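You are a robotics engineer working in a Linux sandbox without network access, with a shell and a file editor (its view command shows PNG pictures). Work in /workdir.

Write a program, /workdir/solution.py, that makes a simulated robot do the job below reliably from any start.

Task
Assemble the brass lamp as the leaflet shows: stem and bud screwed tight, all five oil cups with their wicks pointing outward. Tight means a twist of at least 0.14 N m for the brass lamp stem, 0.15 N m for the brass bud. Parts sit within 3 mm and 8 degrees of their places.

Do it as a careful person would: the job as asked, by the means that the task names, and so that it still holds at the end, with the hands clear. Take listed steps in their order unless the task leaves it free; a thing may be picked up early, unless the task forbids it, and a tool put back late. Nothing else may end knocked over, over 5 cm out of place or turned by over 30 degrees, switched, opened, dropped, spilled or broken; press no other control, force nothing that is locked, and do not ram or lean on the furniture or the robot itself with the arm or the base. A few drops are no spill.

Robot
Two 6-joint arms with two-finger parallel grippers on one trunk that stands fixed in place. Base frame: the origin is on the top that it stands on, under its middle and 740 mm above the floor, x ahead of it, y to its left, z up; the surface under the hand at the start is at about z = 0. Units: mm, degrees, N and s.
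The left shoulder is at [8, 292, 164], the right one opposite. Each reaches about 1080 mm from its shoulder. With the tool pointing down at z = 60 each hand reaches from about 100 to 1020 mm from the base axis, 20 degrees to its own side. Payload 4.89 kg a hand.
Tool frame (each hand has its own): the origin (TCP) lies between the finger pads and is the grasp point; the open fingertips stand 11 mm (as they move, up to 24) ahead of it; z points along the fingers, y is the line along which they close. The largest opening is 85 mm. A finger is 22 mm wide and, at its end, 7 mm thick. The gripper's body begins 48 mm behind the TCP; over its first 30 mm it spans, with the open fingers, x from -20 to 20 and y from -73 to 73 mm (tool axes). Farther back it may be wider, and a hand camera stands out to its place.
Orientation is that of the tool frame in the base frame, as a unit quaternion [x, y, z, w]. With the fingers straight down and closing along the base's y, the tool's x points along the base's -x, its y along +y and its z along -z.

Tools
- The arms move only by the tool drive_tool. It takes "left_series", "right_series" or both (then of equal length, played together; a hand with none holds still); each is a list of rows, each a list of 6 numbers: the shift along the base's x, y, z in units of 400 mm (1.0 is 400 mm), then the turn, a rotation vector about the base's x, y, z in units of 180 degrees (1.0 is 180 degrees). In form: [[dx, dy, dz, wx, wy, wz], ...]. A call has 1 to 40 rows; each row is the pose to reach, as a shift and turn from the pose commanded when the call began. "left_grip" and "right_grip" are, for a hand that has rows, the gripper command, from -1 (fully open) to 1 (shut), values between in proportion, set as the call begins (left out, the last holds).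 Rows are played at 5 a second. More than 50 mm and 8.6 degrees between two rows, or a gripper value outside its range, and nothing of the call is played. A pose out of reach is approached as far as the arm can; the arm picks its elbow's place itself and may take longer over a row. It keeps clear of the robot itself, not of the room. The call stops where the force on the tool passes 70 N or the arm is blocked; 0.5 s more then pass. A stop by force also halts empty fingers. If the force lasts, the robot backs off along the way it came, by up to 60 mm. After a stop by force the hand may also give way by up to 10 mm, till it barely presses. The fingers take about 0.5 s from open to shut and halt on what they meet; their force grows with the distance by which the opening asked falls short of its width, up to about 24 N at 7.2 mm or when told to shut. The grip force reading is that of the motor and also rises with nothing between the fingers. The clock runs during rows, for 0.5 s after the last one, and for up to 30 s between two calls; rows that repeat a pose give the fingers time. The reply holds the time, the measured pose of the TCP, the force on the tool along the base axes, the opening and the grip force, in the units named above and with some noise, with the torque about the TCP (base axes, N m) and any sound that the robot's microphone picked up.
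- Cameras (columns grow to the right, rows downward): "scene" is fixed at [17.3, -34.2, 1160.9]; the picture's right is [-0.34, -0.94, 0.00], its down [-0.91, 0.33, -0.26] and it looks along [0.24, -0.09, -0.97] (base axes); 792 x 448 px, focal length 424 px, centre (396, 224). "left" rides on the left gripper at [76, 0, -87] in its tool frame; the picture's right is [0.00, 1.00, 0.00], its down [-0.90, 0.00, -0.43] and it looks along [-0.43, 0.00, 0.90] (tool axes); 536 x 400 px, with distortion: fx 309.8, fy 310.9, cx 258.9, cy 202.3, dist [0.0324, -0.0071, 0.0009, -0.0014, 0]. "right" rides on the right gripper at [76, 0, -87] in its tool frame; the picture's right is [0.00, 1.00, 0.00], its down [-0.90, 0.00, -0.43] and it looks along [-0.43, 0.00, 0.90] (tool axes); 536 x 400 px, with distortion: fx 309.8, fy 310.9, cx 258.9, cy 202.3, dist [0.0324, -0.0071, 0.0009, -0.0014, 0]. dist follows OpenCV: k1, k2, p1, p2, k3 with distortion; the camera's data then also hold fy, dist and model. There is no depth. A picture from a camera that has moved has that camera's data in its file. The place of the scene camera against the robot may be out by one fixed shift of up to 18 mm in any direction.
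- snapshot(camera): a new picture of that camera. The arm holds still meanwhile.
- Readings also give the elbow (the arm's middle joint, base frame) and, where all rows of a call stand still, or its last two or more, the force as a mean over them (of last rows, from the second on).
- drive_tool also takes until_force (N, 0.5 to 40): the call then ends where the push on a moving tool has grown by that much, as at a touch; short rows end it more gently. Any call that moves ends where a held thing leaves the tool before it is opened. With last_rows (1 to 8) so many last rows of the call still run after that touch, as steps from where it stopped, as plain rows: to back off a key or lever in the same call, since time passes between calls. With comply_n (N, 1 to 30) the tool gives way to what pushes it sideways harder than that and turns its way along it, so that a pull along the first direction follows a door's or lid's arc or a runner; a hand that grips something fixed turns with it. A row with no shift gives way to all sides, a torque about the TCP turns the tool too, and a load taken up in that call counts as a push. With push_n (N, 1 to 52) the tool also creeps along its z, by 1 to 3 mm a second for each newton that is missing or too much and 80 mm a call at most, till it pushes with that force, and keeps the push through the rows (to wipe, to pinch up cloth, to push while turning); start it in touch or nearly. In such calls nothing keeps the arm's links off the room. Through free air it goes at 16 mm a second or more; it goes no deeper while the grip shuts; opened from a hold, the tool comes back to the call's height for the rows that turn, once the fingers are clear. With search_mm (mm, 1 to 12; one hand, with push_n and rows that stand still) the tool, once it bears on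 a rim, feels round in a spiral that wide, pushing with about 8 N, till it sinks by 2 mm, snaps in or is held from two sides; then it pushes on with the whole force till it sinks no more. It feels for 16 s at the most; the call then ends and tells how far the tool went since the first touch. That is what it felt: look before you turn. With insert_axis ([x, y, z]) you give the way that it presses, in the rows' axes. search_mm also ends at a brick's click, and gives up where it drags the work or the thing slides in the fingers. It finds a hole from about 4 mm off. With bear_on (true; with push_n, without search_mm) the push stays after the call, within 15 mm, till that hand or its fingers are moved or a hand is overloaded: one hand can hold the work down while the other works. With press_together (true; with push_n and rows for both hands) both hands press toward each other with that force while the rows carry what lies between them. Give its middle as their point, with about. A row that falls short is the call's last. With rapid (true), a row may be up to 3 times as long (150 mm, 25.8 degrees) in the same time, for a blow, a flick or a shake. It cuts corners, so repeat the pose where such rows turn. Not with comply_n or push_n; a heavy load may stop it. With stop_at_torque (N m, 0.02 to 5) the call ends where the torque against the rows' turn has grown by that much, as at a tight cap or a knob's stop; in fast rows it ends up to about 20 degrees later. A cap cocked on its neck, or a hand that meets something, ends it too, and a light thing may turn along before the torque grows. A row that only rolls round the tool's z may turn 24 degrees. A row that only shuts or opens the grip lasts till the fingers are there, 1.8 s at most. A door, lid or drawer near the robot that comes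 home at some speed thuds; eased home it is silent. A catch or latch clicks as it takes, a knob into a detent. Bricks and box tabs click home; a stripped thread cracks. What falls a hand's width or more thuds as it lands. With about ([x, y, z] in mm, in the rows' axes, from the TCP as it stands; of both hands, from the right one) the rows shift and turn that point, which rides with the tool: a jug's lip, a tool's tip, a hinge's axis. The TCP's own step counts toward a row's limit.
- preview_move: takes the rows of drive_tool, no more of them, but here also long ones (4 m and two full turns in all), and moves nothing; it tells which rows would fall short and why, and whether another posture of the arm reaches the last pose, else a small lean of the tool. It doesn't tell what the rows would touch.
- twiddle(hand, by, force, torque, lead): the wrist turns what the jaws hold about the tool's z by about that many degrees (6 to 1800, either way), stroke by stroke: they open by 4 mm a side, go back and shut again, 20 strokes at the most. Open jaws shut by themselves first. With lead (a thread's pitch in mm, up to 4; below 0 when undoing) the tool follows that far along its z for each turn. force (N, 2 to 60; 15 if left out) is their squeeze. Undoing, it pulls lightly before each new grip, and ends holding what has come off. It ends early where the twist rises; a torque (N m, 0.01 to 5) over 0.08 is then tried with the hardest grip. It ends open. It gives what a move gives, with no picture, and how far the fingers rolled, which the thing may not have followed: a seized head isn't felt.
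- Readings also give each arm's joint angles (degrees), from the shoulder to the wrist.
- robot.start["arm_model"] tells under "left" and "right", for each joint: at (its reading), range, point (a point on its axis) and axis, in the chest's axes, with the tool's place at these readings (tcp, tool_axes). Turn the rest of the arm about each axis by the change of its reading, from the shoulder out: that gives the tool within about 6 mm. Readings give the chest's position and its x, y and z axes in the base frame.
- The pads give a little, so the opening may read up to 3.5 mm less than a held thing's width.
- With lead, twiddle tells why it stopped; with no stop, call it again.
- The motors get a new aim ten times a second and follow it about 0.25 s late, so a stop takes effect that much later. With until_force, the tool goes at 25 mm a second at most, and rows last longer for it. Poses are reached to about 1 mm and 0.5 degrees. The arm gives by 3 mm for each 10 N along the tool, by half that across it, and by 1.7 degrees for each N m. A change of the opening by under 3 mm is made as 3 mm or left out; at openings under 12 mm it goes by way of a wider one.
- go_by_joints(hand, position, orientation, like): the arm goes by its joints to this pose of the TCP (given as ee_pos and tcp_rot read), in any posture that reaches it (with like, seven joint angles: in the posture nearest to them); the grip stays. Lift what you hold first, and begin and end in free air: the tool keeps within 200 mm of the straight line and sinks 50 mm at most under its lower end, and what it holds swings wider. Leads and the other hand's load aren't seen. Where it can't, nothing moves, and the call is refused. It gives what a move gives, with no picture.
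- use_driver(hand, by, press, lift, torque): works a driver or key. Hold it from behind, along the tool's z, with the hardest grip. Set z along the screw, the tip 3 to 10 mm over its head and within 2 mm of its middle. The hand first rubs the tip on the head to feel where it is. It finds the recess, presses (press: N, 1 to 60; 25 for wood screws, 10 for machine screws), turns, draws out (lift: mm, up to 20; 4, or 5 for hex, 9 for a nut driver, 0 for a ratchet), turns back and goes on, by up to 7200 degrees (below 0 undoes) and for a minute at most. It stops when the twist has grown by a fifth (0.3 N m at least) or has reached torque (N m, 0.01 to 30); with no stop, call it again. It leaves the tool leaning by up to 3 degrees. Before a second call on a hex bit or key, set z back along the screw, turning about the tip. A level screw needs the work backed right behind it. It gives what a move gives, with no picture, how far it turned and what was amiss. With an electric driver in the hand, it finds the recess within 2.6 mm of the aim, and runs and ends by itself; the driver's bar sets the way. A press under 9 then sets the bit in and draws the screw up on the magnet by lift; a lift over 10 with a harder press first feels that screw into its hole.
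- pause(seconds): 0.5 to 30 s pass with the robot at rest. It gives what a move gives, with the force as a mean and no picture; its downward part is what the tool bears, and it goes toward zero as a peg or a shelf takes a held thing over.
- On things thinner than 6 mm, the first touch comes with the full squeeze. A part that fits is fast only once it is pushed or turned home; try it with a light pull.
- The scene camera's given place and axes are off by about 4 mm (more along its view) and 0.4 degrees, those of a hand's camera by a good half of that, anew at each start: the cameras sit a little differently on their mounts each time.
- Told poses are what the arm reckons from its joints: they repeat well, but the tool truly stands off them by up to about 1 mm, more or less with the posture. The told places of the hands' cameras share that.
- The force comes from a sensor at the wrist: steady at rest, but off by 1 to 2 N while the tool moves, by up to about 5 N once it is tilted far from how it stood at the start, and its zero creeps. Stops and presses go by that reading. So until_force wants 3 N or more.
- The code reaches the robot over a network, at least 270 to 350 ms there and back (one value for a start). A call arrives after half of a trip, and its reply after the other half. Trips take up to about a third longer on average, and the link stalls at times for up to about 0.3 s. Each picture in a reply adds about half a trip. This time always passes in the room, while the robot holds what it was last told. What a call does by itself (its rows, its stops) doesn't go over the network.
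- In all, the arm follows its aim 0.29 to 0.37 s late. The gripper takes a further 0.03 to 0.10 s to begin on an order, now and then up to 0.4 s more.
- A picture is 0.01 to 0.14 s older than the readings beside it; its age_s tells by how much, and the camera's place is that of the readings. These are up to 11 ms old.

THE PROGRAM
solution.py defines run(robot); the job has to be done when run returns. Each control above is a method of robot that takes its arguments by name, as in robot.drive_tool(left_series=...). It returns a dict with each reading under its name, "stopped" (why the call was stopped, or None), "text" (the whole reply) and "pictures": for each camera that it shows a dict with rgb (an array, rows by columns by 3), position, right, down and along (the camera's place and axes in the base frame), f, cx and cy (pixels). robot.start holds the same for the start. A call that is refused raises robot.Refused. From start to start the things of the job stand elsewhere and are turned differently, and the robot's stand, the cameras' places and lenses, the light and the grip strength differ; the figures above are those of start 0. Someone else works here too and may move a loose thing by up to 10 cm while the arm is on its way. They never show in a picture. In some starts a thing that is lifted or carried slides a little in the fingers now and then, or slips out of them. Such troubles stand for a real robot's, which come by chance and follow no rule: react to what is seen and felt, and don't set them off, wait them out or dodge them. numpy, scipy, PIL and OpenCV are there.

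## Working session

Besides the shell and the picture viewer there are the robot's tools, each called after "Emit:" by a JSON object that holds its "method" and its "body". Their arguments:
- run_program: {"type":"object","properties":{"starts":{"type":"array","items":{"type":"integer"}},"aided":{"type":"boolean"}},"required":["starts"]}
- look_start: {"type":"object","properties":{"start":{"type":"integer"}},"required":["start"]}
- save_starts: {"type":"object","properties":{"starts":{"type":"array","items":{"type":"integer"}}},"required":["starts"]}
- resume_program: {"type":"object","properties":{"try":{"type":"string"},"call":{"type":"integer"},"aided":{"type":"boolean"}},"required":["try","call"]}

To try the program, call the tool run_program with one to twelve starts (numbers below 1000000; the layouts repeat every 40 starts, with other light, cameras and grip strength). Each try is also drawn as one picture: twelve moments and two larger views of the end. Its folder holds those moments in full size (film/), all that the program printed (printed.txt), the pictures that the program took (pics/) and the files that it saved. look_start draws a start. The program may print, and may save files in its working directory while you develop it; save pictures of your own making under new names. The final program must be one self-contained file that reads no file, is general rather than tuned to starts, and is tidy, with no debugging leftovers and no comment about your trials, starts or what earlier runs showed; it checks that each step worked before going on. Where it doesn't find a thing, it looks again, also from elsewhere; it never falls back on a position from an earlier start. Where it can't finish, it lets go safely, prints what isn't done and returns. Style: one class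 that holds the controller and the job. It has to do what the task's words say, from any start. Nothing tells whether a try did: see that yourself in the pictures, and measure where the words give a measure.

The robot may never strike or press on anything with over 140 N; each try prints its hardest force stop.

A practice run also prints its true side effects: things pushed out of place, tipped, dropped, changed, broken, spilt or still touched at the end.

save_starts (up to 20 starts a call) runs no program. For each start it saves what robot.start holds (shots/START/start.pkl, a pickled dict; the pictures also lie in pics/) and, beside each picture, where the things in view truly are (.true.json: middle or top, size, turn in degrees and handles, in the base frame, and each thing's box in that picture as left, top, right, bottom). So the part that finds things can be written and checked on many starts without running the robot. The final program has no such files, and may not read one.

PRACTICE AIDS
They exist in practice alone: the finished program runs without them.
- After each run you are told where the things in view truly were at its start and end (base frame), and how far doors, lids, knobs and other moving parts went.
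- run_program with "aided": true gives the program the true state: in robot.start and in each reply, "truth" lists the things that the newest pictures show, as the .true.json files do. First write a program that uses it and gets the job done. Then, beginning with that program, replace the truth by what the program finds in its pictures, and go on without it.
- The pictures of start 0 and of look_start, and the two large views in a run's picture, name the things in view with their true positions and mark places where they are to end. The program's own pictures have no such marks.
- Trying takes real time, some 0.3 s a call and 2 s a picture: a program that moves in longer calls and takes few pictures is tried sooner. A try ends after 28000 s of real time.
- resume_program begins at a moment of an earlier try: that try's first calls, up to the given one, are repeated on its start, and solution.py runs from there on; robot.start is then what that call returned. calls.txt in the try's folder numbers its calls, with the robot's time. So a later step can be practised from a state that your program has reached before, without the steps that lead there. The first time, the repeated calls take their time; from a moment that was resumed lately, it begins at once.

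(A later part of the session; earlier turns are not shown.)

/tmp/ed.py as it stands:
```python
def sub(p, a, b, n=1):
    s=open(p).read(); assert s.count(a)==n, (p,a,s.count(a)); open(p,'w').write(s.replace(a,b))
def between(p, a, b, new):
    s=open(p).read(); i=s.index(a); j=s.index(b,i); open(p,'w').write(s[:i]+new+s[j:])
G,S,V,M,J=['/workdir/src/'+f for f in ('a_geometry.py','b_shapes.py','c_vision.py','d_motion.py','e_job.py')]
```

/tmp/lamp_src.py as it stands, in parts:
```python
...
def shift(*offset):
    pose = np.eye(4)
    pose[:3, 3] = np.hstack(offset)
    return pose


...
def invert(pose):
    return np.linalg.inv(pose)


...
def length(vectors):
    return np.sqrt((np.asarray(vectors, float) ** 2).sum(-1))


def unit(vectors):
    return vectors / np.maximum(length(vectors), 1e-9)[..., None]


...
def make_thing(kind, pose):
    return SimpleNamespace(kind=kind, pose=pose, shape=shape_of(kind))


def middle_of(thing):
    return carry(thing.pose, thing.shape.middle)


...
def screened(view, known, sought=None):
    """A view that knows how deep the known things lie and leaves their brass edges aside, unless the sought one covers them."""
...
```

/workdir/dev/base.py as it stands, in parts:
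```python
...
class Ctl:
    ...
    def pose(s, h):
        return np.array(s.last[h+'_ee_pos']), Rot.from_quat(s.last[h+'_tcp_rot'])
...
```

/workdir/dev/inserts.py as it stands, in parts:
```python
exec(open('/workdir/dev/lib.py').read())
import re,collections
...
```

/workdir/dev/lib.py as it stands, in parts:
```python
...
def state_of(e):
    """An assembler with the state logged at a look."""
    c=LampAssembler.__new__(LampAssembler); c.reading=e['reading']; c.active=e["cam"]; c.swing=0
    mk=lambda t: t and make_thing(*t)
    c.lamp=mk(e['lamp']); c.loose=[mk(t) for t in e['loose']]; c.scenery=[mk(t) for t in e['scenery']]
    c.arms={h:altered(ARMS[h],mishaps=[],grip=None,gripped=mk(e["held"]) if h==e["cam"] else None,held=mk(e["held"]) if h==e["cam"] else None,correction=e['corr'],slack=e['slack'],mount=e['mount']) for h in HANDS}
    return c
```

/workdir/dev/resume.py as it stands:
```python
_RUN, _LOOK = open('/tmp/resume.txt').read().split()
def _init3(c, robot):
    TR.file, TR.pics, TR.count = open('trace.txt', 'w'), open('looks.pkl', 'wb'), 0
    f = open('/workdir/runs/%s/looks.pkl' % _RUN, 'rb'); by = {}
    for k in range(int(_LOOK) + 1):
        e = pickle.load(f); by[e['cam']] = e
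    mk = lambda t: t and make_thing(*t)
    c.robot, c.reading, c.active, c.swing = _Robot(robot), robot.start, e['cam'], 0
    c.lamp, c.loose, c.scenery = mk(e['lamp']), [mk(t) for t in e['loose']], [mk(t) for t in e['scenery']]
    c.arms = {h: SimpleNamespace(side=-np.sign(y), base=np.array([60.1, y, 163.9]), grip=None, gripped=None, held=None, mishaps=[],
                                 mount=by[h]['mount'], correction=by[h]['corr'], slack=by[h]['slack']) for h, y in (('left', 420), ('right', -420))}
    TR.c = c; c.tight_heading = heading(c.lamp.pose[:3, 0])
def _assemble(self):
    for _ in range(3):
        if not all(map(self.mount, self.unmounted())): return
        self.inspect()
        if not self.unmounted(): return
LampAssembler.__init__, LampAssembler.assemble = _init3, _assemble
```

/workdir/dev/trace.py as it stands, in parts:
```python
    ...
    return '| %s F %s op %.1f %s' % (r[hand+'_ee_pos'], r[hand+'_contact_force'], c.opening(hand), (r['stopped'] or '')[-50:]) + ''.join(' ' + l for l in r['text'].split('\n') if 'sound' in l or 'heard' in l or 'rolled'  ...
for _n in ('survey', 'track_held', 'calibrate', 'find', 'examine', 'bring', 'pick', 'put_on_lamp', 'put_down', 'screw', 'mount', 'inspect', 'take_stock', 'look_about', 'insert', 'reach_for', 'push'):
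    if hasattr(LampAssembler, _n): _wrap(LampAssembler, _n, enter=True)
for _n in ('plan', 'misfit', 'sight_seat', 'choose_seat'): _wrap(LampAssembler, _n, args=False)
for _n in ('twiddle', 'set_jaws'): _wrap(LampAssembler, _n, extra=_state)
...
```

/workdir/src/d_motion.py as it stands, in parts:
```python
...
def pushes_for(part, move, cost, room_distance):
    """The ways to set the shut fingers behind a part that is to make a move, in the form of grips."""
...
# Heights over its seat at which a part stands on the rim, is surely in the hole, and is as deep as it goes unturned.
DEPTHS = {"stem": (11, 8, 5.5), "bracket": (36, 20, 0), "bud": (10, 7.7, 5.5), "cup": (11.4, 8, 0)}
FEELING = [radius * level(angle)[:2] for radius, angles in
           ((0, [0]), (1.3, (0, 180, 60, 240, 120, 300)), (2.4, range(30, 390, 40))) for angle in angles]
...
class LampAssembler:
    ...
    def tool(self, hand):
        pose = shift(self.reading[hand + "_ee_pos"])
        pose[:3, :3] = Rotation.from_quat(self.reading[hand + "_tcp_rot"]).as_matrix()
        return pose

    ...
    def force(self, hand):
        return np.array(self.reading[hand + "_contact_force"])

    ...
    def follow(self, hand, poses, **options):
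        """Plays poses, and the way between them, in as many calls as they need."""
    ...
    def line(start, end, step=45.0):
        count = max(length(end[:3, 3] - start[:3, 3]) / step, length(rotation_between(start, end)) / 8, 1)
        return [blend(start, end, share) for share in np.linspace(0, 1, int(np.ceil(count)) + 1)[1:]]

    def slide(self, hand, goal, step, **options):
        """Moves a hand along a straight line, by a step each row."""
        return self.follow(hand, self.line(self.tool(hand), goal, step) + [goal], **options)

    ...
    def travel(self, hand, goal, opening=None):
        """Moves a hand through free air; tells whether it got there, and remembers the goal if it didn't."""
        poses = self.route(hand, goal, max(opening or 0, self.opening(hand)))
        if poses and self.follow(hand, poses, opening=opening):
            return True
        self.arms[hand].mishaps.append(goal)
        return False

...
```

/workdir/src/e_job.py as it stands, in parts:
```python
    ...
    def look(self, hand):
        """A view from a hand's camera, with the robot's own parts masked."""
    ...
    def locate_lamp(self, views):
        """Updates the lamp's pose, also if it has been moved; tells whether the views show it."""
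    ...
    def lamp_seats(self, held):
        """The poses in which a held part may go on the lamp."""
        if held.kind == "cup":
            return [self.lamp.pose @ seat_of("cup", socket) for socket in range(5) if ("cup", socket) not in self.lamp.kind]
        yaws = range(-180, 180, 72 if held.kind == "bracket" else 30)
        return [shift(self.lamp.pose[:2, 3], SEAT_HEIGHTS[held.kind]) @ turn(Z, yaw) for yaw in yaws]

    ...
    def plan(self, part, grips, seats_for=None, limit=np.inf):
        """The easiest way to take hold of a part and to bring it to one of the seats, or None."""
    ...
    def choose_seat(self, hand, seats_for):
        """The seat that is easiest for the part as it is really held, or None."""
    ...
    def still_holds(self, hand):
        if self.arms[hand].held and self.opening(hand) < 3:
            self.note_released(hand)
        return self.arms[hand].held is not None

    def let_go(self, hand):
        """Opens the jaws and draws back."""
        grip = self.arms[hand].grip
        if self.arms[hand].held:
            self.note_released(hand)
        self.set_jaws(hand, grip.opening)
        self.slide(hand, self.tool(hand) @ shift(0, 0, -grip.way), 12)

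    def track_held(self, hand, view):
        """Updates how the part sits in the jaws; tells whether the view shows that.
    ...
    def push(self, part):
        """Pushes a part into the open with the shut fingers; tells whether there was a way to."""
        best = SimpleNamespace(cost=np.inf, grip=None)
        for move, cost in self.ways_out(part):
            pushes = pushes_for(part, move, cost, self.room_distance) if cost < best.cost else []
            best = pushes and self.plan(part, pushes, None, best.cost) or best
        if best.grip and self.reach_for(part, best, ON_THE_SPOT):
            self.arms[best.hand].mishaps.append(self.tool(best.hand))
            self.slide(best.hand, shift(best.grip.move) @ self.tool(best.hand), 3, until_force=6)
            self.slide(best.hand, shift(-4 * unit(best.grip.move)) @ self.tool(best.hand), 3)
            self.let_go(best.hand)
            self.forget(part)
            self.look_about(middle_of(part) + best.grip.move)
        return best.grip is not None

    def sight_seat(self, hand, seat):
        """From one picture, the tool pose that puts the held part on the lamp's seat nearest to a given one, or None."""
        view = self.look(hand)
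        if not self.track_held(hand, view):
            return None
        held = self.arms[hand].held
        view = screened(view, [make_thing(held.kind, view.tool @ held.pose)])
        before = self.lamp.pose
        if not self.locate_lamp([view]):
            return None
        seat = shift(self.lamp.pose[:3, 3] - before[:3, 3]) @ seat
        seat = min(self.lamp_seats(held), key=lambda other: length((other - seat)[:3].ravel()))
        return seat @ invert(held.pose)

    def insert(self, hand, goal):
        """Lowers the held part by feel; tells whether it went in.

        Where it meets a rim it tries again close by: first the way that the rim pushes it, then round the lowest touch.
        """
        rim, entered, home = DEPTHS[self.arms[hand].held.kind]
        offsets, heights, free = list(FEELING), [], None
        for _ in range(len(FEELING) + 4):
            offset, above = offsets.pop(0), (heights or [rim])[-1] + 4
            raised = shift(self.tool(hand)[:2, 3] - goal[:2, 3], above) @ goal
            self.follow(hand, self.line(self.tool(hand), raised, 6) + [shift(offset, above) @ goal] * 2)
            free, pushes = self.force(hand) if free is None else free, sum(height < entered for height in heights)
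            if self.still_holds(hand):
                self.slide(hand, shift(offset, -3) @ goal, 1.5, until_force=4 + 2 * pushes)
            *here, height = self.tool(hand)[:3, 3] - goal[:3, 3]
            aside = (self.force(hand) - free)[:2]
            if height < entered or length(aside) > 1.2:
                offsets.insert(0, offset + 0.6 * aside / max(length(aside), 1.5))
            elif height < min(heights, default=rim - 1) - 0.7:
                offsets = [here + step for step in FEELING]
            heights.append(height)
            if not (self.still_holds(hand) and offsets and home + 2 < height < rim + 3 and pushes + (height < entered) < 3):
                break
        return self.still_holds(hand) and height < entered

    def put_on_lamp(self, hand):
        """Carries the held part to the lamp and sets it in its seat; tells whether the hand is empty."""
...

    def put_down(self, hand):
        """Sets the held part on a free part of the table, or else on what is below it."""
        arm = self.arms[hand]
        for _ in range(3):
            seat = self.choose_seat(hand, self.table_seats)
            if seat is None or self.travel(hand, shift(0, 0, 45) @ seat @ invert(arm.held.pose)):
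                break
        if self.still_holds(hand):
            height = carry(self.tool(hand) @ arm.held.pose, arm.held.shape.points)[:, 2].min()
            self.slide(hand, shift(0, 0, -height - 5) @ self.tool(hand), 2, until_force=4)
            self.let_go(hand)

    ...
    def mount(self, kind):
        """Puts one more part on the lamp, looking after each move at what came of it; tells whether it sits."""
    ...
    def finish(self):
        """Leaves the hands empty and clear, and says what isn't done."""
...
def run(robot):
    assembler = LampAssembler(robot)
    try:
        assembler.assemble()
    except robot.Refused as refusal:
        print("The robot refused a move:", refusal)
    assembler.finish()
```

```bash
cd /workdir && cat src/c_vision.py
```

```text
# ---------------------------------------------------------------- pictures

FAR = 1e4


def camera_pose(picture):
    pose = shift(picture["position"])
    pose[:3, :3] = Rotation.from_matrix(np.stack([picture[axis] for axis in ("right", "down", "along")], 1)).as_matrix()
    return pose


def grown(image, pixels):
    return cv2.dilate(image.astype(np.uint8) if image.dtype == bool else image, np.ones((2 * pixels + 1,) * 2, np.uint8))


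def make_view(picture, pose, slack):
    """A picture without lens distortion and colour cast; its camera's pose may be out by the slack."""
    lens = np.array([[picture["f"], 0, picture["cx"]], [0, picture.get("fy", picture["f"]), picture["cy"]], [0, 0, 1]])
    rgb = cv2.undistort(np.asarray(picture["rgb"], np.float32), lens, np.array(picture.get("dist", [0.0] * 5)))
    rgb = cv2.GaussianBlur(rgb, (0, 0), 0.6) + 4
    greys = rgb[(rgb.min(2) > 0.78 * rgb.max(2)) & (rgb.min(2) > 50) & (rgb.max(2) < 235)]
    glare = (rgb[..., 0] > 245) & (rgb[..., 1] > 235)
    if len(greys):
        rgb /= np.median(greys / greys.mean(1, keepdims=True), 0)
    yellow = (rgb[..., 1] - rgb[..., 2]) / (rgb[..., 0] + 8)
    hidden = np.ones(yellow.shape, np.uint8)
    hidden[9:-9, 12:-12] = 0
    return SimpleNamespace(pose=pose, slack=slack, lens=lens, rgb=rgb, yellow=yellow, hidden=hidden, maps=[],
                           brassy=grown((yellow > 0.33) | glare, 2), nearest=np.full(yellow.shape, FAR, np.float32))


def altered(record, **changes):
    return SimpleNamespace(**{**vars(record), **changes})


def project(view, points):
    """The pixels and the depths of points in a view."""
    local = carry(invert(view.pose), points)
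    depth = np.maximum(local[..., 2], 1e-3)
    return np.clip(local[..., :2] / depth[..., None], -9, 9) * np.diag(view.lens)[:2] + view.lens[:2, 2], depth


def pixel_values(image, pixels, outside=0):
    index = np.round(pixels).astype(int)
    within = np.clip(index, 0, np.array(image.shape[1::-1]) - 1)
    return np.where((index == within).all(-1), image[within[..., 1], within[..., 0]], outside)


def shows(view, points):
    """Which points a view would show, as far as it is known what stands in the way."""
    pixels, depth = project(view, points)
    return (pixel_values(view.hidden, pixels, 1) == 0) & (depth > 30) & (depth < pixel_values(view.nearest, pixels) + 2)


def hide(view, blocks):
    """Marks the pixels behind convex blocks as hidden."""
    mask = np.zeros_like(view.hidden)
    for block in blocks:
        pixels, depth = project(view, block)
        if (depth > 15).sum() > 2:
            cv2.fillConvexPoly(mask, cv2.convexHull(np.round(pixels[depth > 15]).astype(np.int32)), 1)
    view.hidden |= grown(mask, 3)


def depth_map(view, thing):
    """The depth of a thing in squares of some pixels, drawn back by one square, and the squares' size."""
    pixels, depth = project(view, carry(thing.pose, thing.shape.skin))
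    square = max(1.3 * thing.shape.step * view.lens[0, 0] / max(depth.min(), 0.5 * np.median(depth), 60), 1)
    size = np.ceil(np.array(view.hidden.shape) / square).astype(int) + 1
    cells = np.round(pixels / square).astype(int)
    within = (cells[:, 0] >= 0) & (cells[:, 0] < size[1]) & (cells[:, 1] >= 0) & (cells[:, 1] < size[0])
    nearest = np.full(size.prod(), FAR, np.float32)
    np.minimum.at(nearest, cells[within] @ (1, size[1]), depth[within].astype(np.float32))
    return grown(nearest.reshape(size), 1), square


def visible_edges(view, thing):
    """The rows of a thing's edges that show in a view, with a last column that marks those on an outline."""
    edges = thing.shape.edges
    sight = carry(invert(thing.pose), view.pose[:3, 3]) - edges[:, :3]
    first, second = (edges[:, 6:9] * sight).sum(1) > 0, (edges[:, 9:12] * sight).sum(1) > 0
    crease = first & ((edges[:, 6:9] * edges[:, 9:12]).sum(1) < 0.75)
    edges = np.column_stack([edges, first != second])[(first != second) | crease]
    points = carry(thing.pose, edges[:, :3])
    shown = shows(view, points)
    if thing.shape.colour == BRASS:
        (pixels, depth), (nearest, square) = project(view, points), depth_map(view, thing)
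        shown &= depth < pixel_values(nearest, pixels / square) + 0.6
    return edges[shown]


def depth_image(view, thing):
    nearest, square = depth_map(view, thing)
    return cv2.warpAffine(nearest, square * np.eye(2, 3), view.hidden.shape[::-1], flags=cv2.INTER_NEAREST)


def screened(view, known, sought=None):
    """A view that knows how deep the known things lie and leaves their brass edges aside, unless the sought one covers them."""
    view = altered(view, maps=[], nearest=view.nearest.copy(), taken=np.zeros(view.hidden.shape, bool))
    known = [thing for thing in known if shows(view, carry(thing.pose, thing.shape.points[::7])).any()]
    for thing in known:
        nearest = depth_image(view, thing)
        view.nearest = np.minimum(view.nearest, nearest)
        view.taken |= (nearest < FAR) & (thing.shape.colour != WOOD)
    covered = altered(view, nearest=np.minimum(view.nearest, depth_image(view, sought))) if sought else view
    lines = np.zeros_like(view.hidden)
    for thing in known:
        if thing.shape.colour == BRASS:
            edges = visible_edges(covered, thing)
            ends = [project(view, carry(thing.pose, edges[:, :3] + side * edges[:, 3:6]))[0] for side in (-0.5, 0.5)]
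            cv2.polylines(lines, np.round(np.stack(ends, 1)).astype(np.int32), False, 1, 3)
    view.hidden = view.hidden | lines
    return view


# ---------------------------------------------------------------- fitting edges

def clearness(contrast, fading):
    """How much an edge counts: most where the yellow fades across it as it should."""
    contrast = np.maximum(contrast - 0.5, 0)
    return contrast / (contrast + 4) * np.clip(0.55 + 8 * fading, 0.15, 1)


def seek_edges(view, thing, edges, reach):
    """Looks across each of a thing's edges for one in the picture.

    Gives the edges' places, the directions of the search, how far along them the picture's edges lie, how
    clear those are, the edges' lengths as seen and the size of a pixel there.
    """
    points = carry(thing.pose, edges[:, :3])
    along, outward = edges[:, 3:6] @ thing.pose[:3, :3].T, (edges[:, 6:9] + edges[:, 9:12]) @ thing.pose[:3, :3].T
    across = np.cross(along, unit(points - view.pose[:3, 3]))
    lengths = length(across)
    across = unit(across) * np.where((across * outward).sum(1) < 0, -1, 1)[:, None]
    pixels = project(view, points)[0]
    tangent = unit(project(view, points + 0.1 * along)[0] - pixels)
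    normal = tangent[:, ::-1] * (1, -1)
    scale = ((project(view, points + 0.1 * across)[0] - pixels) * normal).sum(1) * 10
    normal, scale = normal * np.sign(scale)[:, None], np.maximum(np.abs(scale), 1e-3)
    reach = max(reach, 1.2 / np.median(scale))
    half = int(2 * reach * np.median(scale)) + 5
    steps = np.arange(-half, half + 1) / 2
    grid = (pixels[:, None, None] + steps[:, None, None] * normal[:, None, None]
            + np.array([-1.5, 0, 1.5])[:, None] * tangent[:, None, None]).astype(np.float32)
    rgb, yellow = (cv2.remap(image, grid.reshape(len(grid), -1, 2), None, cv2.INTER_LINEAR).reshape(*grid.shape[:3], -1)
                   for image in (view.rgb, view.yellow))
    strength = length((rgb[:, 2:] - rgb[:, :-2]).mean(2))
    askew = length(rgb[:, 1:-1, 2] - rgb[:, 1:-1, 0]) / 3
    fading = (yellow[:, :-2] - yellow[:, 2:]).mean((2, 3)) * (np.where(edges[:, 12] == WHITE, -1, 1) * edges[:, 13])[:, None]
    clear = clearness(strength - 1.5 * askew - ndimage.minimum_filter1d(strength, 11), fading)
    before, peak, after = strength[:, :-2], strength[:, 1:-1], strength[:, 2:]
    offsets = (steps[2:-2] + 0.25 * (after - before) / np.maximum(2 * peak - before - after, 1e-3)) / scale[:, None]
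    clear = clear[:, 1:-1] * (peak >= before) * (peak > after) * (pixel_values(view.hidden, grid[:, 2:-2, 1], 1) == 0)
    best = np.arange(len(points)), (clear * np.exp(-(offsets / reach) ** 2)).argmax(1)
    offset, clear = np.clip(offsets[best], -2 * reach, 2 * reach), clear[best]
    return SimpleNamespace(points=points, across=across, offset=offset, lengths=lengths,
                           weight=lengths * clear / (1 + (2.5 * offset / reach) ** 2) ** 2 / reach ** 2,
                           agreed=lengths @ (clear * np.exp(-(offset / np.maximum(0.8, 1 / scale)) ** 2)))


def brass_share(thing, views):
    """How much of a part's outline is filled with brass or its glare."""
    points = carry(thing.pose, thing.shape.points)
    filled = np.hstack([pixel_values(view.brassy, project(view, points[shows(view, points)])[0]) for view in views])
    return (filled.sum() + 1) / (len(filled) + 1)


def small_move(twist, about):
    return shift(about + twist[3:]) @ turn(twist[:3]) @ shift(-about)


FREE = (30, 30, 30, 30, 30, 30)
UPRIGHT = (0.2, 0.2, 30, 30, 30, 30)


def fit(thing, views, doubt=FREE, reaches=(3, 2, 1.5, 1, 1, 1), expected=None, mount=None):
    """The thing moved so that its edges lie on those in the views, with the quality and the evidence of that fit.

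    Doubt tells how far its pose may be from the expected one, as three angles and three lengths; mount, if
    given, tells the same of the camera's seat on the hand.
    """
    thing, views = make_thing(thing.kind, thing.pose), [altered(view) for view in views]
    stiffness = np.hstack([doubt, mount or [1e-3] * 6] + [[view.slack] * 3 for view in views]) ** -2.0
    moved = np.zeros(len(stiffness))
    if expected is not None:
        moved[:6] = *rotation_between(expected, thing.pose), *(middle_of(thing) - carry(expected, thing.shape.middle))
    for count, reach in enumerate(reaches):
        if count % 2 == 0:
            shown = [visible_edges(view, thing) for view in views]
        matrix, vector, agreed, extent = np.diag(stiffness), -stiffness * moved, 0, 1e-6
        for k, (view, edges) in enumerate(zip(views, shown)):
            if len(edges):
                found = seek_edges(view, thing, edges, reach)
                slopes = np.zeros((len(edges), len(moved)))
                slopes[:, :3] = np.radians(np.cross(found.points - middle_of(thing), found.across))
                slopes[:, 3:6], slopes[:, 12 + 3 * k:15 + 3 * k] = found.across, -found.across
                slopes[:, 6:9] = np.radians(np.cross(found.across, found.points - view.pose[:3, 3])) @ view.pose[:3, :3]
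                slopes[:, 9:12] = -found.across @ view.pose[:3, :3]
                matrix += slopes.T @ (slopes * found.weight[:, None])
                vector += slopes.T @ (found.weight * found.offset)
                agreed, extent = agreed + found.agreed, extent + found.lengths.sum()
        step = np.linalg.solve(matrix, vector)
        moved += step
        thing.pose = small_move(step[:6], middle_of(thing)) @ thing.pose
        for view, offset in zip(views, step[12:].reshape(-1, 3)):
            view.pose = shift(offset) @ view.pose @ small_move(step[6:12], np.zeros(3))
    thing.quality = agreed / extent * (brass_share(thing, views) if thing.shape.colour == BRASS else 1)
    thing.evidence = (thing.quality - 0.16) * extent / len(views) - (stiffness * moved ** 2)[:6].sum() / 4
    thing.mount_error, thing.views = small_move(moved[6:12], np.zeros(3)), views
    return thing


# ---------------------------------------------------------------- recognising parts

def all_directions(count):
    height, angle = np.linspace(1, -1, count), np.arange(count) * np.pi * (3 - 5 ** 0.5)
    return np.stack([np.sqrt(1 - height ** 2) * np.cos(angle), np.sqrt(1 - height ** 2) * np.sin(angle), height], 1)


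def tipped_to(direction):
    """The shortest turn that takes z into a direction."""
    return turn(unit(np.cross(Z, direction) + 1e-6 * X), np.degrees(np.arccos(np.clip(direction[2], -1, 1))))


SIGHTS, BALL = all_directions(300), all_directions(20)
SAMPLES, CHANCE = 90, 0.3


@functools.cache
def attitudes(kind):
    """The ways a part may lie, each with its middle above the origin and its lowest point at height 0."""
    shape = shape_of(kind)
    counts = {"cup": (160, 20), "bracket": (200, 18), "stem": (600, 1), "bud": (300, 1)}
    count, spins = counts.get(kind, (1, max(shape.spin // 6, 1)))
    poses = np.array([tipped_to(direction) @ turn(Z, shape.spin * k / spins) @ shift(-shape.middle)
                      for direction in all_directions(count) for k in range(spins)])
    poses[:, 2, 3] = -(poses[:, 2, :3] @ shape.points.T).min(1)
    return poses


@functools.lru_cache(1500)
def aspect(kind, sight):
    """Edges, spread evenly, that show from one of the SIGHTS, each with the length it stands for."""
    thing = make_thing(kind, np.eye(4))
    view = SimpleNamespace(pose=shift(thing.shape.middle + max(220, 2.5 * thing.shape.size) * SIGHTS[sight]) @ tipped_to(-SIGHTS[sight]),
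                           lens=np.array([[300.0, 0, 150], [0, 300, 150], [0, 0, 1]]),
                           hidden=np.zeros((300, 300)), nearest=np.full((300, 300), FAR))
    edges = visible_edges(view, thing)
    along = np.cumsum(length(np.cross(edges[:, 3:6], SIGHTS[sight])))
    share = along[-1] / SAMPLES
    return np.column_stack([edges[np.searchsorted(along, (np.arange(SAMPLES) + 0.5) * share)], np.full(SAMPLES, share)])


def edge_maps(view):
    """How clear the edges of a view are: as outlines that face 16 ways, and as creases that face 8 ways."""
    if not view.maps:
        colour, yellow = (np.stack([cv2.Sobel(image, cv2.CV_32F, *order, scale=1 / 8) for order in ((1, 0), (0, 1))], -1)
                          for image in (view.rgb, view.yellow))
        normals = np.array([level(22.5 * k)[:2] for k in range(8)], np.float32)
        strength = [np.linalg.norm(colour @ normal, axis=-1) for normal in normals]
        contrast = [strength[k] - strength[k - 4] + grown(-strength[k], 2) for k in range(8)]
        for side, k in itertools.product((-1, 1, 0), range(8)):
            clear = np.where(view.hidden, CHANCE, clearness(contrast[k], side * (yellow @ normals[k])))
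            view.maps.append(np.round(255 * clear).astype(np.uint8))
    return view.maps


def match(view, kind, poses, shifts, cell):
    """The evidence in a view for each pose of a part under each move in the picture, and the move of each shift."""
    middles = carry(poses, [shape_of(kind).middle])[:, 0]
    sights = np.einsum("hji,hj->hi", poses[:, :3, :3], view.pose[:3, 3] - middles)
    centre, depth = project(view, middles.mean(0))
    pitch = max(cell * view.lens[0, 0] / depth, 1.5)

    def in_cells(pixels):
        return np.clip(np.round((pixels - centre) / pitch), -70, 70).astype(int)

    moves = in_cells(project(view, middles.mean(0) + shifts)[0])
    low, span = moves.min(0), np.ptp(moves, axis=0) + 1
    side = 140 + span.max()
    entries, weights = [], []
    for first in range(0, len(poses), 500):
        edges = np.array([aspect(kind, sight) for sight in (sights[first:first + 500] @ SIGHTS.T).argmax(1)])
        pixels, ahead, beside = (project(view, carry(poses[first:first + 500], edges[..., :3] + 0.1 * offset))[0]
                                 for offset in (0, edges[..., 3:6], edges[..., 6:9] + edges[..., 9:12]))
        normal = (ahead - pixels)[..., ::-1] * (1, -1)
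        normal *= np.where((((beside - pixels) * normal).sum(-1) > 0) == (edges[..., 12] != WHITE), 1, -1)[..., None]
        facing = np.round(np.arctan2(normal[..., 1], normal[..., 0]) * 8 / np.pi).astype(int) % 16
        facing = np.where(edges[..., 13] > 0, facing, 16 + facing % 8)
        entries.append(facing * side ** 2 + (in_cells(pixels) + 70) @ (1, side))
        weights.append(edges[..., 14].astype(np.float32))
    used, column = np.unique(np.vstack(entries), return_inverse=True)
    picks = sparse.csc_matrix((np.vstack(weights).ravel(), (np.arange(column.size) // SAMPLES, column.ravel())))
    to_picture = np.column_stack([pitch * np.eye(2), centre + (low - 70) * pitch])
    unblocked = view.nearest > depth - shape_of(kind).size

    def on_lattice(image):
        return cv2.warpAffine(image, to_picture, (side, side), flags=cv2.INTER_NEAREST | cv2.WARP_INVERSE_MAP)

    lattice = sum(np.float32([on_lattice(grown(image, int(blur * pitch))) for image in edge_maps(view)]) for blur in (0.55, 1.1))
    lattice = (lattice / 510 - CHANCE) * on_lattice(unblocked.astype(np.uint8))
    windows = np.lib.stride_tricks.sliding_window_view(lattice, span[::-1], (1, 2))
    scores = 0
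    for first in range(0, len(used), 3000):
        patches = windows[np.unravel_index(used[first:first + 3000], (len(lattice), side, side))]
        scores += picks[:, first:first + 3000] @ patches.reshape(len(patches), -1)
    return scores, (moves - low) @ (1, span[0])


def search(kind, views, poses, shifts, cell, tries, doubt=FREE, expected=None):
    """The best fit that comes of the most promising among the poses and shifts."""
    shape = shape_of(kind)
    matches = [match(view, kind, poses, shifts, cell) for view in views]
    poses, best = poses.copy(), np.zeros(len(poses))
    for rows in np.array_split(np.arange(len(poses)), len(poses) // 200 + 1):
        scores = sum(table[rows][:, moves] for table, moves in matches)
        poses[rows, :3, 3] += shifts[scores.argmax(1)]
        best[rows] = scores.max(1)
    poses = poses[np.argsort(-best)]
    marks = carry(poses, [shape.middle + 25 * offset for offset in (Z, -Z, X * (shape.spin > 0))])
    fits = [] if expected is None else [fit(make_thing(kind, expected), views, doubt)]
    while len(fits) < tries and len(poses):
        fits.append(fit(make_thing(kind, poses[0]), views, doubt, cell * np.array([1.6, 1.3, 1, 0.8, 0.6, 0.5]), expected))
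        apart = length(marks - marks[0]).max(1) > 3 * cell
        poses, marks = poses[apart], marks[apart]
    fits.sort(key=lambda thing: -thing.evidence)
    fits += [fit(thing, views, doubt, expected=expected) for thing in fits[:1 + tries // 4]]
    return max(fits, key=lambda thing: thing.evidence)


def recognise(kind, views, spot, span, floors, guess=None):
    """The best fit of a part that lies anyhow within a span of a spot, with its lowest point between two heights."""
    cell = max(shape_of(kind).size / 16, 2.0)
    sideways, half = np.arange(-span, span + cell / 2, cell), np.ptp(floors) / 2
    shifts = grid(sideways, sideways, np.linspace(-half, half, int(half / cell * 1.4) + 2))
    best = search(kind, views, shift(spot[:2], np.mean(floors)) @ attitudes(kind), shifts, cell, 10)
    if guess:
        best = max(best, fit(guess, views, FREE, (6, 5, 4, 3, 2, 1.5, 1, 1, 1)), key=lambda thing: thing.evidence)
    if lean(best.pose) < 4:
        standing = invert(tipped_to(best.pose[:3, 2])) @ shift(-middle_of(best)) @ best.pose
        standing = fit(make_thing(kind, shift(middle_of(best)) @ standing), views, UPRIGHT, (1.5, 1, 1, 1))
        if standing.evidence > 0.85 * best.evidence:
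            return standing
    return best


def find_lamp(kind, views, spot, span):
    """The best fit of the lamp, standing on the table within a span of a spot."""
    sideways = np.arange(-span, span + 1, 5)
    return search(kind, views, shift(spot[:2], 0) @ attitudes(kind), grid(sideways, sideways, [0]), 5, 3, (0.1, 0.1, 30, 30, 30, 0.5))


def track(thing, views, doubt, tries=6):
    """The best fit of a part that is about where it was; doubt is three angles and three lengths."""
    twists = np.random.default_rng(0).normal(size=(200 * tries, 6)) * doubt * np.linspace(0, 1.3, 200 * tries)[:, None] ** 0.5
    poses = np.array([small_move(twist, middle_of(thing)) @ thing.pose for twist in twists])
    cell = max(thing.shape.size / 30, 1.5)
    shifts = grid(*[np.array([-2, -1, 0, 1, 2]) * min(cell, spread / 2) for spread in doubt[3:]])
    return search(thing.kind, views, poses, shifts, cell, tries, doubt, thing.pose)


# ---------------------------------------------------------------- looking the table over

def find_flat(kind, views, count):
    """The boards or the leaflet: where their outline runs between their own colour and another."""
    if kind == "board":
        images = [np.clip(1.5 - np.abs(view.yellow - WOOD) / 0.08, 0, 1) for view in views]
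        frame, sizes, yaws = shift(0, 0, BOARD_TOP), BOARD_SIZE, np.arange(0, 180, 7.5)
    else:
        images = [np.where(view.yellow < 0.1, 2.5 * np.log(view.rgb[..., 2] + 10), np.nan) for view in views]
        frame, sizes, yaws = LEAFLET_FACE, LEAFLET_SIZE, np.arange(-30, 31, 5)
    images = [np.where(view.hidden, np.nan, image) for view, image in zip(views, images)]
    square = resample([(1, -1), (1, 1), (-1, 1), (-1, -1), (1, -1)], 0.3)[:-1]
    rings = carry(frame, np.insert([square * (np.array(sizes) / 2 + margin) for margin in (-16, 16)], 2, 0, axis=2))
    places, scores, found = grid(np.arange(100, 700, 20), np.arange(-640, 650, 20), [0]), [], []
    for yaw in yaws:
        points = carry(turn(Z, yaw), rings)[:, None] + places[:, None]
        steps = np.array([np.subtract(*pixel_values(image, project(view, points)[0], np.nan))
                          for view, image in zip(views, images)])
        scores.append((np.nansum(np.clip(steps, -1, 1), 0) / (np.isfinite(steps).sum(0) + 0.5)).mean(1))
    scores = np.array(scores)
    while len(found) < count and scores.max() > 0.2:
        row, column = np.unravel_index(scores.argmax(), scores.shape)
        rough = make_thing(kind, shift(places[column]) @ turn(Z, yaws[row]))
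        flat = fit(rough, views, (0.1, 0.1, 9, 30, 30, 0.3), (20, 20, 14, 14, 9, 9, 5, 5, 3, 3))
        found.append(make_thing(kind, flat.pose))
        scores[:, length(places - places[column]) < 220] = 0
    return found


def brass_spots(views, axes):
    """The places in a grid where several views show brass that nothing known explains, largest first."""
    cells, yes, no = grid(*axes), 0, 0
    for view in views:
        pixels = project(view, cells)[0]
        seen = shows(view, cells) & (pixel_values(grown(view.taken, 5), pixels) == 0)
        yes = yes + (seen & (pixel_values(grown(view.yellow > 0.36, 1), pixels) > 0))
        no = no + (seen & (pixel_values(view.brassy, pixels) == 0))
    filled = ((yes >= 2) & (no <= yes / 4)).reshape(*map(len, axes))
    labels, count = ndimage.label(ndimage.binary_dilation(filled, np.ones((3, 3, 7))))
    spots = [cells[filled.ravel()][labels[filled] == label] for label in range(1, count + 1)]
    return [points.mean(0) for points in sorted(spots, key=len, reverse=True) if len(points) >= 5]


def best_views(views, spot):
    """Up to three views that show a spot well, from sides that differ."""
    probe, chosen = spot + 20 * BALL + 10 * Z, []
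    rated = [(shows(view, probe).mean(), view.pose[:3, 3] - spot, view) for view in views]
    rated = [[share / length(sight), unit(sight), view] for share, sight, view in rated if share > 0.5]
    while rated and len(chosen) < 3:
        _, sight, view = rated.pop(int(np.argmax([entry[0] for entry in rated])))
        chosen.append(view)
        for entry in rated:
            entry[0] *= min(length(entry[1] - sight) + 0.3, 1)
    return chosen
```

```bash
cd /workdir && cat > /tmp/e1.py <<'EOF'
exec(open('/tmp/ed.py').read())
sub(M,'''DEPTHS = {"stem": (11, 8, 5.5), "bracket": (36, 20, 0), "bud": (10, 7.7, 5.5), "cup": (11.4, 8, 0)}''',
'''DEPTHS = {"stem": (11.3, 8.5, 5.5), "bracket": (35.5, 20, 0), "bud": (9.6, 7.5, 5.3), "cup": (9.8, 6.5, 0)}''')
between(J,'    def sight_seat(','    def put_down(','''    def sight_seat(self, hand, seat):
        """From one picture, the tool pose that puts the held part on the lamp's seat nearest to a given one, or None."""
        if not (self.still_holds(hand) and self.track_held(hand, view := self.look(hand))):
            return None
        held = self.arms[hand].held
        view = screened(view, [make_thing(held.kind, view.tool @ held.pose)])
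        before = self.lamp.pose
        if not self.locate_lamp([view]):
            return None
        seat = shift(self.lamp.pose[:3, 3] - before[:3, 3]) @ seat
        seat = min(self.lamp_seats(held), key=lambda other: length((other - seat)[:3].ravel()))
        return seat @ invert(held.pose)

    def touch_down(self, hand, goal, offset, above, force):
        """Lowers the held part beside its goal, from a height above it, till it touches.

        Gives where the tool stopped, from the goal, and how hard it is pushed aside there.
        """
        raised = shift(self.tool(hand)[:2, 3] - goal[:2, 3], above) @ goal
        self.follow(hand, self.line(self.tool(hand), raised, 6) + [shift(offset, above) @ goal] * 2)
        free = self.force(hand)
        if self.still_holds(hand):
            self.slide(hand, shift(offset, -3) @ goal, 1.5, until_force=force)
        return self.tool(hand)[:3, 3] - goal[:3, 3], (self.force(hand) - free)[:2]

    def feel_rim(self, hand, goal):
        """The goal as corrected by a touch on the rim, or None where the rim isn't met about where it should be.

        The touch tells what the picture can't: how far along the line of sight the part sits in the jaws.
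        """
        arm = self.arms[hand]
        rim, sight = DEPTHS[arm.held.kind][0], goal[:3, :3] @ unit(middle_of(arm.held) - arm.mount[:3, 3])
        error = self.touch_down(hand, goal, 4.5 * unit(goal[:2, 1]), rim + 12, 4)[0][2] - rim
        along = (error - np.clip(error, -1.2, 1.2)) * sight[2] / (sight[2] ** 2 + 0.1)
        return shift(along * sight[:2], error) @ goal if self.still_holds(hand) and abs(error) < 7 else None

    def insert(self, hand, goal):
        """Lowers the held part by feel; tells whether it went in.

        Where it meets the rim it tries again close by: first the way that the rim pushes it, then round the lowest touch.
        """
        rim, entered, home = DEPTHS[self.arms[hand].held.kind]
        offsets, heights, pushes = list(FEELING), [rim], 0
        while offsets and len(heights) < len(FEELING) + 5 and pushes < 3:
            offset = offsets.pop(0)
            (*here, height), aside = self.touch_down(hand, goal, offset, heights[-1] + 4, 4 + 2 * pushes)
            if height < entered or length(aside) > 1.2:
                offsets.insert(0, offset + 0.6 * aside / max(length(aside), 1.5))
            elif height < min(heights) - 0.9:
                offsets = [here + step for step in FEELING]
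            heights.append(height)
            pushes += height < entered
            if not (self.still_holds(hand) and home + 2 < height < rim + 3):
                break
        return self.still_holds(hand) and heights[-1] < entered

    def set_in(self, hand, seat):
        """From above a seat, brings the held part into it by sight and by feel; tells whether it went in."""
        goal = self.sight_seat(hand, seat)
        if goal is None or length((self.tool(hand) - goal)[:2, 3]) > 15:
            return False
        self.slide(hand, shift(0, 0, (self.tool(hand) - goal)[2, 3]) @ goal, 5)
        if not (self.still_holds(hand)
                and self.slide(hand, shift(0, 0, DEPTHS[self.arms[hand].held.kind][0] + 12) @ goal, 5, until_force=6)):
            return False
        goal = self.sight_seat(hand, seat)
        goal = None if goal is None else self.feel_rim(hand, goal)
        return goal is not None and self.insert(hand, goal)

    def put_on_lamp(self, hand):
        """Carries the held part to the lamp and sets it in its seat; tells whether the hand is empty."""
        for _ in range(3):
            seat = self.choose_seat(hand, self.lamp_seats)
            if seat is None:
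                break
            clear = self.lamp.shape.skin[:, 2].max() + 18 - seat[2, 3]
            if self.travel(hand, shift(0, 0, clear) @ seat @ invert(self.arms[hand].held.pose)):
                if self.set_in(hand, seat):
                    self.let_go(hand)
                else:
                    self.slide(hand, shift(0, 0, 45) @ self.tool(hand), 6)
        return not self.still_holds(hand)

''')
sub(J,'''            pushes = pushes_for(part, move, cost, self.room_distance) if cost < best.cost else []
            best = pushes and self.plan(part, pushes, None, best.cost) or best
''','''            if cost < best.cost and (pushes := pushes_for(part, move, cost, self.room_distance)):
                best = self.plan(part, pushes, None, best.cost) or best
''')
sub(J,'''        print("The robot refused a move:", refusal)
    assembler.finish()''','''        print("The robot refused a move:", refusal)
    finally:
        assembler.finish()''')
sub('/workdir/dev/lib.py',"c.swing=0\n","c.swing=0; c.unexplained=[]\n")
sub('/workdir/dev/resume.py',"TR.c = c;","TR.c = c; c.unexplained = [];")
sub('/workdir/dev/trace.py',"for _n in ('plan', 'misfit', 'sight_seat', 'choose_seat'):","for _n in ('plan', 'misfit', 'sight_seat', 'choose_seat', 'feel_rim', 'touch_down'):")
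EOF
python3 /tmp/e1.py; cat dev/inserts.py dev/brief.py dev/plantest.py; python3 dev/inserts.py "03[01]_*" | head -60
```

```text
exec(open('/workdir/dev/lib.py').read())
import re,collections
out=collections.defaultdict(list)
for run in sorted(glob.glob('/workdir/runs/'+sys.argv[1]+'_*')):
    run=os.path.basename(run)
    if not os.path.exists('/workdir/runs/'+run+'/looks.pkl'): continue
    lines=open('/workdir/runs/'+run+'/trace.txt').read().split('\n'); L=load(run)['log']; look=None; slid=False
    for n,l in enumerate(lines):
        if 'look #' in l: look=int(re.search(r'#(\d+)',l).group(1))
        if '> pick' in l: slid=False
        if re.search(r'track \(\) = (cup|bud|stem|bracket)',l): slid=True
        m=re.search(r'> insert (\w+), pose(\[.*?\])',l)
        if m:
            goal=np.array([float(x) for x in m.group(2)[1:-1].split()]); pts=[]; k=n+1
            while 'insert = ' not in lines[k]:
                mm=re.search(r'\| (\[.*?\])',lines[k])
                if mm: pts.append(eval(mm.group(1)))
                k+=1
            e=L[look]; T=tool_of(e); h=make_thing(e['held'][0],T@e['held'][1]); cam=(T@e['mount'])[:3,3]
            s=unit(middle_of(h)-cam); f=unit(s*(1,1,0)); r=np.cross(Z,f); ok='True' in lines[k]
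            if pts:
                d=np.array(pts[-1])-goal
                out[h.kind].append((run,int(l[:4]),e['cam'],len(pts),ok,slid,round(np.degrees(np.arccos(-s[2]))),round(d@f,1),round(d@r,1),round(pts[0][2]-goal[2],1)))
for k,v in out.items():
    n=np.array([x[3] for x in v]); g=[x for x in v if x[4] and not x[5]]
    print(k,len(v),'first try %d, <=3: %d, failed %d'%((n==1).sum(),(n<=3).sum(),sum(not x[4] for x in v)),'mean along/across',np.mean([x[7:9] for x in g],0))
    for x in v:
        if x[3]>=5 or not x[4]: print('   ',*x)
import sys,re
f=sys.argv[1]; a=float(sys.argv[2]) if len(sys.argv)>2 else 0; b=float(sys.argv[3]) if len(sys.argv)>3 else 1e9
if not f.endswith('.txt'): f='/workdir/runs/%s/trace.txt'%f
skip=re.compile(r"look #|recognise|track \(|find_lamp|> (find|examine|bring|pick|reach_for|insert|put_on|take_stock|screw|mount|put_down|calib|survey)|take_stock =|bring =| find =|set_jaws|choose_seat \(\) = pose|sight_seat \(\) = pose|reach_for = True|pick = True|fit =|route \(|put_on_lamp = True|twiddle .*False|put_down =|track_held (left|right)|track_held = True|misfit: socket . aside [0-9]{2}|misfit \(\) = socket . aside [0-9]{2}|mount = True|calibrate = True|survey = True")
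out=[];touch=[];fails=0
for l in open(f):
    w=l.split()
    try: t=float(w[0])
    except: print(l.rstrip()[:150]); continue
    if not a<=t<=b or skip.search(l): continue
    if w[2]=='play' and 'row\'s line' in l:
        touch.append(re.search(r'\| \[.*?, .*?, (.*?)\]',l).group(1)); continue
    if w[2] in('play','travel'):
        fails+=1
        if fails>2: continue
    elif fails:
        if fails>2: print('   ... %d failed moves'%fails)
        fails=0
    s=' '.join([w[0]]+w[2:]).replace('[ ','[').replace(' () =',':').replace('lean ','L').replace(' yaw ',' Y')
    if touch: s+='  touch '+' '.join(touch[:6])+(' ..%d'%len(touch) if len(touch)>6 else ''); touch=[]
    if w[2]=='twiddle': s='%s twiddle %s'%(w[0],w[-1])
    print(s[:130])
exec(open('/workdir/dev/lib.py').read())
import resource
LAY=pickle.load(open('/workdir/dev/layouts.pkl','rb'))
rng=np.random.default_rng(int(sys.argv[2]) if len(sys.argv)>2 else 0)
def world(s):
    st=pickle.load(open(f'/workdir/shots/{s}/start.pkl','rb'))
    c=LampAssembler(SimpleNamespace(start=st))
    T=[(t,from_truth(t)) for t in LAY[s]]
    c.scenery=[u for t,u in T if u.kind in('board','leaflet')]
    c.lamp=[u for t,u in T if isinstance(u.kind,tuple)][0]
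    for t,u in T:
        if u.kind=='cup' and t['tilt']>5:
            for _ in range(200):
                P=turn(Z,rng.uniform(0,360))@turn(Y,47)@turn(Z,rng.uniform(0,360))@shift(0,0,-14.6)
                P[2,3]-=carry(P,u.shape.points)[:,2].min(); u.pose=shift(t['centre'][:2],0)@P
                if min(thing_distance(b,carry(u.pose,u.shape.points)).min() for b in c.scenery)>0: break
    c.loose=[u for t,u in T if u.kind in PARTS]
    return c
if __name__=='__main__':
  W={s:world(s) for s in eval(sys.argv[1])}; out={s:[] for s in W}
  for step,kind in enumerate(PARTS):
    for s,c in W.items():
        parts=sorted([p for p in c.loose if p.kind==kind],key=lambda p:length(middle_of(p)-c.lamp.pose[:3,3]))
        if not parts: continue
        p=parts[0]; t0=time.time(); G=grips_for(kind); pl=c.plan(p,G,c.lamp_seats,120); note=''
        if not pl or pl.cost>70:
            note=' DIRECT %s'%(pl and round(pl.cost)); pl=c.plan(p,G,c.table_seats,pl.cost-30 if pl else np.inf) or pl
        dt=time.time()-t0
        if not pl: print(s,kind,np.round(middle_of(p)),'lean %.0f'%lean(p.pose),'NO PLAN',note,'%.1fs'%dt,flush=True)
        elif pl.cost>60 or note: print(s,kind,np.round(middle_of(p)),'lean %.0f'%lean(p.pose),pl.hand,'sw',pl.swing,'cost %.0f pitch %d tilt %.0f w %d op %d'%(pl.cost,pl.grip.pitch,lean(p.pose@pl.grip.pose@DOWN),pl.grip.width,pl.grip.opening),pl.seats_for.__name__,note,'%.1fs'%dt,flush=True)
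        c.loose=[q for q in c.loose if q is not p]
        c.lamp=make_thing(c.lamp.kind+((kind,max(step-3,0)),),shift(c.lamp.pose[:3,3])@turn(Z,180))
        if pl: c.active=pl.hand
  print(resource.getrusage(0).ru_maxrss/1e3,'MB')
```

```bash
cd /workdir && cat > /tmp/e2.py <<'EOF'
exec(open('/tmp/ed.py').read())
sub(J,'''        """Lowers the held part beside its goal, from a height above it, till it touches.

        Gives where the tool stopped, from the goal, and how hard it is pushed aside there.
        """
''','''        """Lowers the held part beside its goal till it touches; gives where the tool stopped, from the goal."""
''')
sub(J,'''        free = self.force(hand)
        if self.still_holds(hand):''','''        if self.still_holds(hand):''')
sub(J,'''goal[:3, 3], (self.force(hand) - free)[:2]
''','''goal[:3, 3]
''')
sub(J,"rim + 12, 4)[0][2] - rim","rim + 12, 4)[2] - rim")
sub(J,'''    def insert(self, hand, goal):
        """Lowers the held part by feel; tells whether it went in.
''','''    def insert(self, hand, goal, free):
        """Lowers the held part by feel, given the force read in free air; tells whether it went in.
''')
sub(J,'''            (*here, height), aside = self.touch_down(hand, goal, offset, heights[-1] + 4, 4 + 2 * pushes)
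''','''            *here, height = self.touch_down(hand, goal, offset, heights[-1] + 4, 4 + 2 * pushes)
            aside = (self.force(hand) - free)[:2]
''')
sub(J,'''        goal = self.sight_seat(hand, seat)
        goal = None if goal is None else self.feel_rim(hand, goal)
        return goal is not None and self.insert(hand, goal)''','''        goal, free = self.sight_seat(hand, seat), self.force(hand)
        goal = None if goal is None else self.feel_rim(hand, goal)
        return goal is not None and self.insert(hand, goal, free)''')
sub('/workdir/dev/trace.py',"'feel_rim', 'touch_down'):","'touch_down'):")
sub('/workdir/dev/trace.py',"'insert', 'reach_for', 'push'):","'insert', 'reach_for', 'push', 'feel_rim'):")
EOF
python3 /tmp/e2.py; time python3 dev/plantest.py "range(0,40,3)"; python3 dev/brief.py 032_start96 480 700 | head -70; grep -n "look #" runs/032_start96/trace.txt | awk '$2>=560 && $2<=600' | cut -c1-120
```

```text
9 cup [ 261. -165.   13.] lean 47 NO PLAN  DIRECT None 0.8s
24 cup [ 367. -223.   13.] lean 47 NO PLAN  DIRECT None 1.1s
30 cup [388. -61.  14.] lean 47 NO PLAN  DIRECT None 2.0s
27 cup [ 422. -163.   14.] lean 47 NO PLAN  DIRECT None 2.5s
24 cup [ 170. -351.   17.] lean 0 right sw 0 cost 86 pitch 45 tilt 45 w 51 op 66 lamp_seats  DIRECT 86 6.3s
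21 cup [ 206. -217.   14.] lean 47 right sw 0 cost 70 pitch 60 tilt 14 w 42 op 58 lamp_seats  0.8s
36 cup [ 504. -387.   14.] lean 47 left sw 0 cost 45 pitch 60 tilt 18 w 42 op 58 table_seats  DIRECT None 0.8s
392.748 MB
491 insert = True  touch 158.4
502 examine = bracket[290.2 48.7 121. ] L0.0 Y36.1 <err [-0.8 -0.2 0. ] 0>
502 misfit: socket 0 aside 0.5 above -0.0 turned 0.0
522 examine = bud[208.3 363.4 18.6] L0.0 Y6.3 <err [-0.7 0.4 -1.4]>
522 plan: plan(right sw0 cost 11 pitch -15 w26 op44 lamp_seats)
543 SABOTAGE drop bud = False at [292. 169.2 191.8]
547 choose_seat: None
554 examine = None
554 > look_about [291.7 169.2 73.6]
570 look_about = None
584 examine = bud[274.9 196.1 12.5] L89.5 Y-86.8 <truth [253.0, 196.0, 13.0] tilt 88>
584 plan: None
584 plan: None
584 > push bud[274.9 196.1 12.5] L89.5 Y-86.8 <truth [253.0, 196.0, 13.0] tilt 88>
584 plan: push(right sw0 cost 37 move [7.2 -27. 0. ])
584 plan: None
584 plan: None
584 plan: None
584 plan: None
584 plan: None
584 plan: None
584 plan: None
614 > look_about [259.3 169.8 12.7]
632 look_about = None
632 push = True
643 examine = bud[277. 191.6 11.4] L88.0 Y50.4 <truth [256.0, 191.0, 12.0] tilt 88>
643 plan: None
643 plan: None
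643 > push bud[277. 191.6 11.4] L88.0 Y50.4 <truth [256.0, 191.0, 12.0] tilt 88>
643 plan: push(left sw0 cost 41 move [-0. -28. 0.])
643 plan: push(left sw0 cost 40 move [14. -24.2 0. ])
643 plan: push(left sw0 cost 40 move [7.2 -27. 0. ])
643 plan: push(left sw0 cost 39 move [-7.2 -27. 0. ])
643 plan: None
643 plan: None
643 plan: None
643 plan: None
674 > look_about [247. 162.9 12.2]
691 look_about = None
691 push = True
303: 560   70    look #57 right pose[347.6  75.2 275.2] tilt 23
304: 564   70    look #58 right pose[189.5 131.2 274.6] tilt 22
305: 570   71    look #59 right pose[264.4 215.2 296.1] tilt 7
313: 579   74    look #60 right pose[263.4 215.6  89.2] tilt 2
314: 584   74    look #61 right pose[232.5 206.5  88.7] tilt 3
332: 599   83     look #62 right pose[246.9 217.3 107.9] tilt 0
real	0m30.420s
user	0m30.006s
sys	0m0.348s
```

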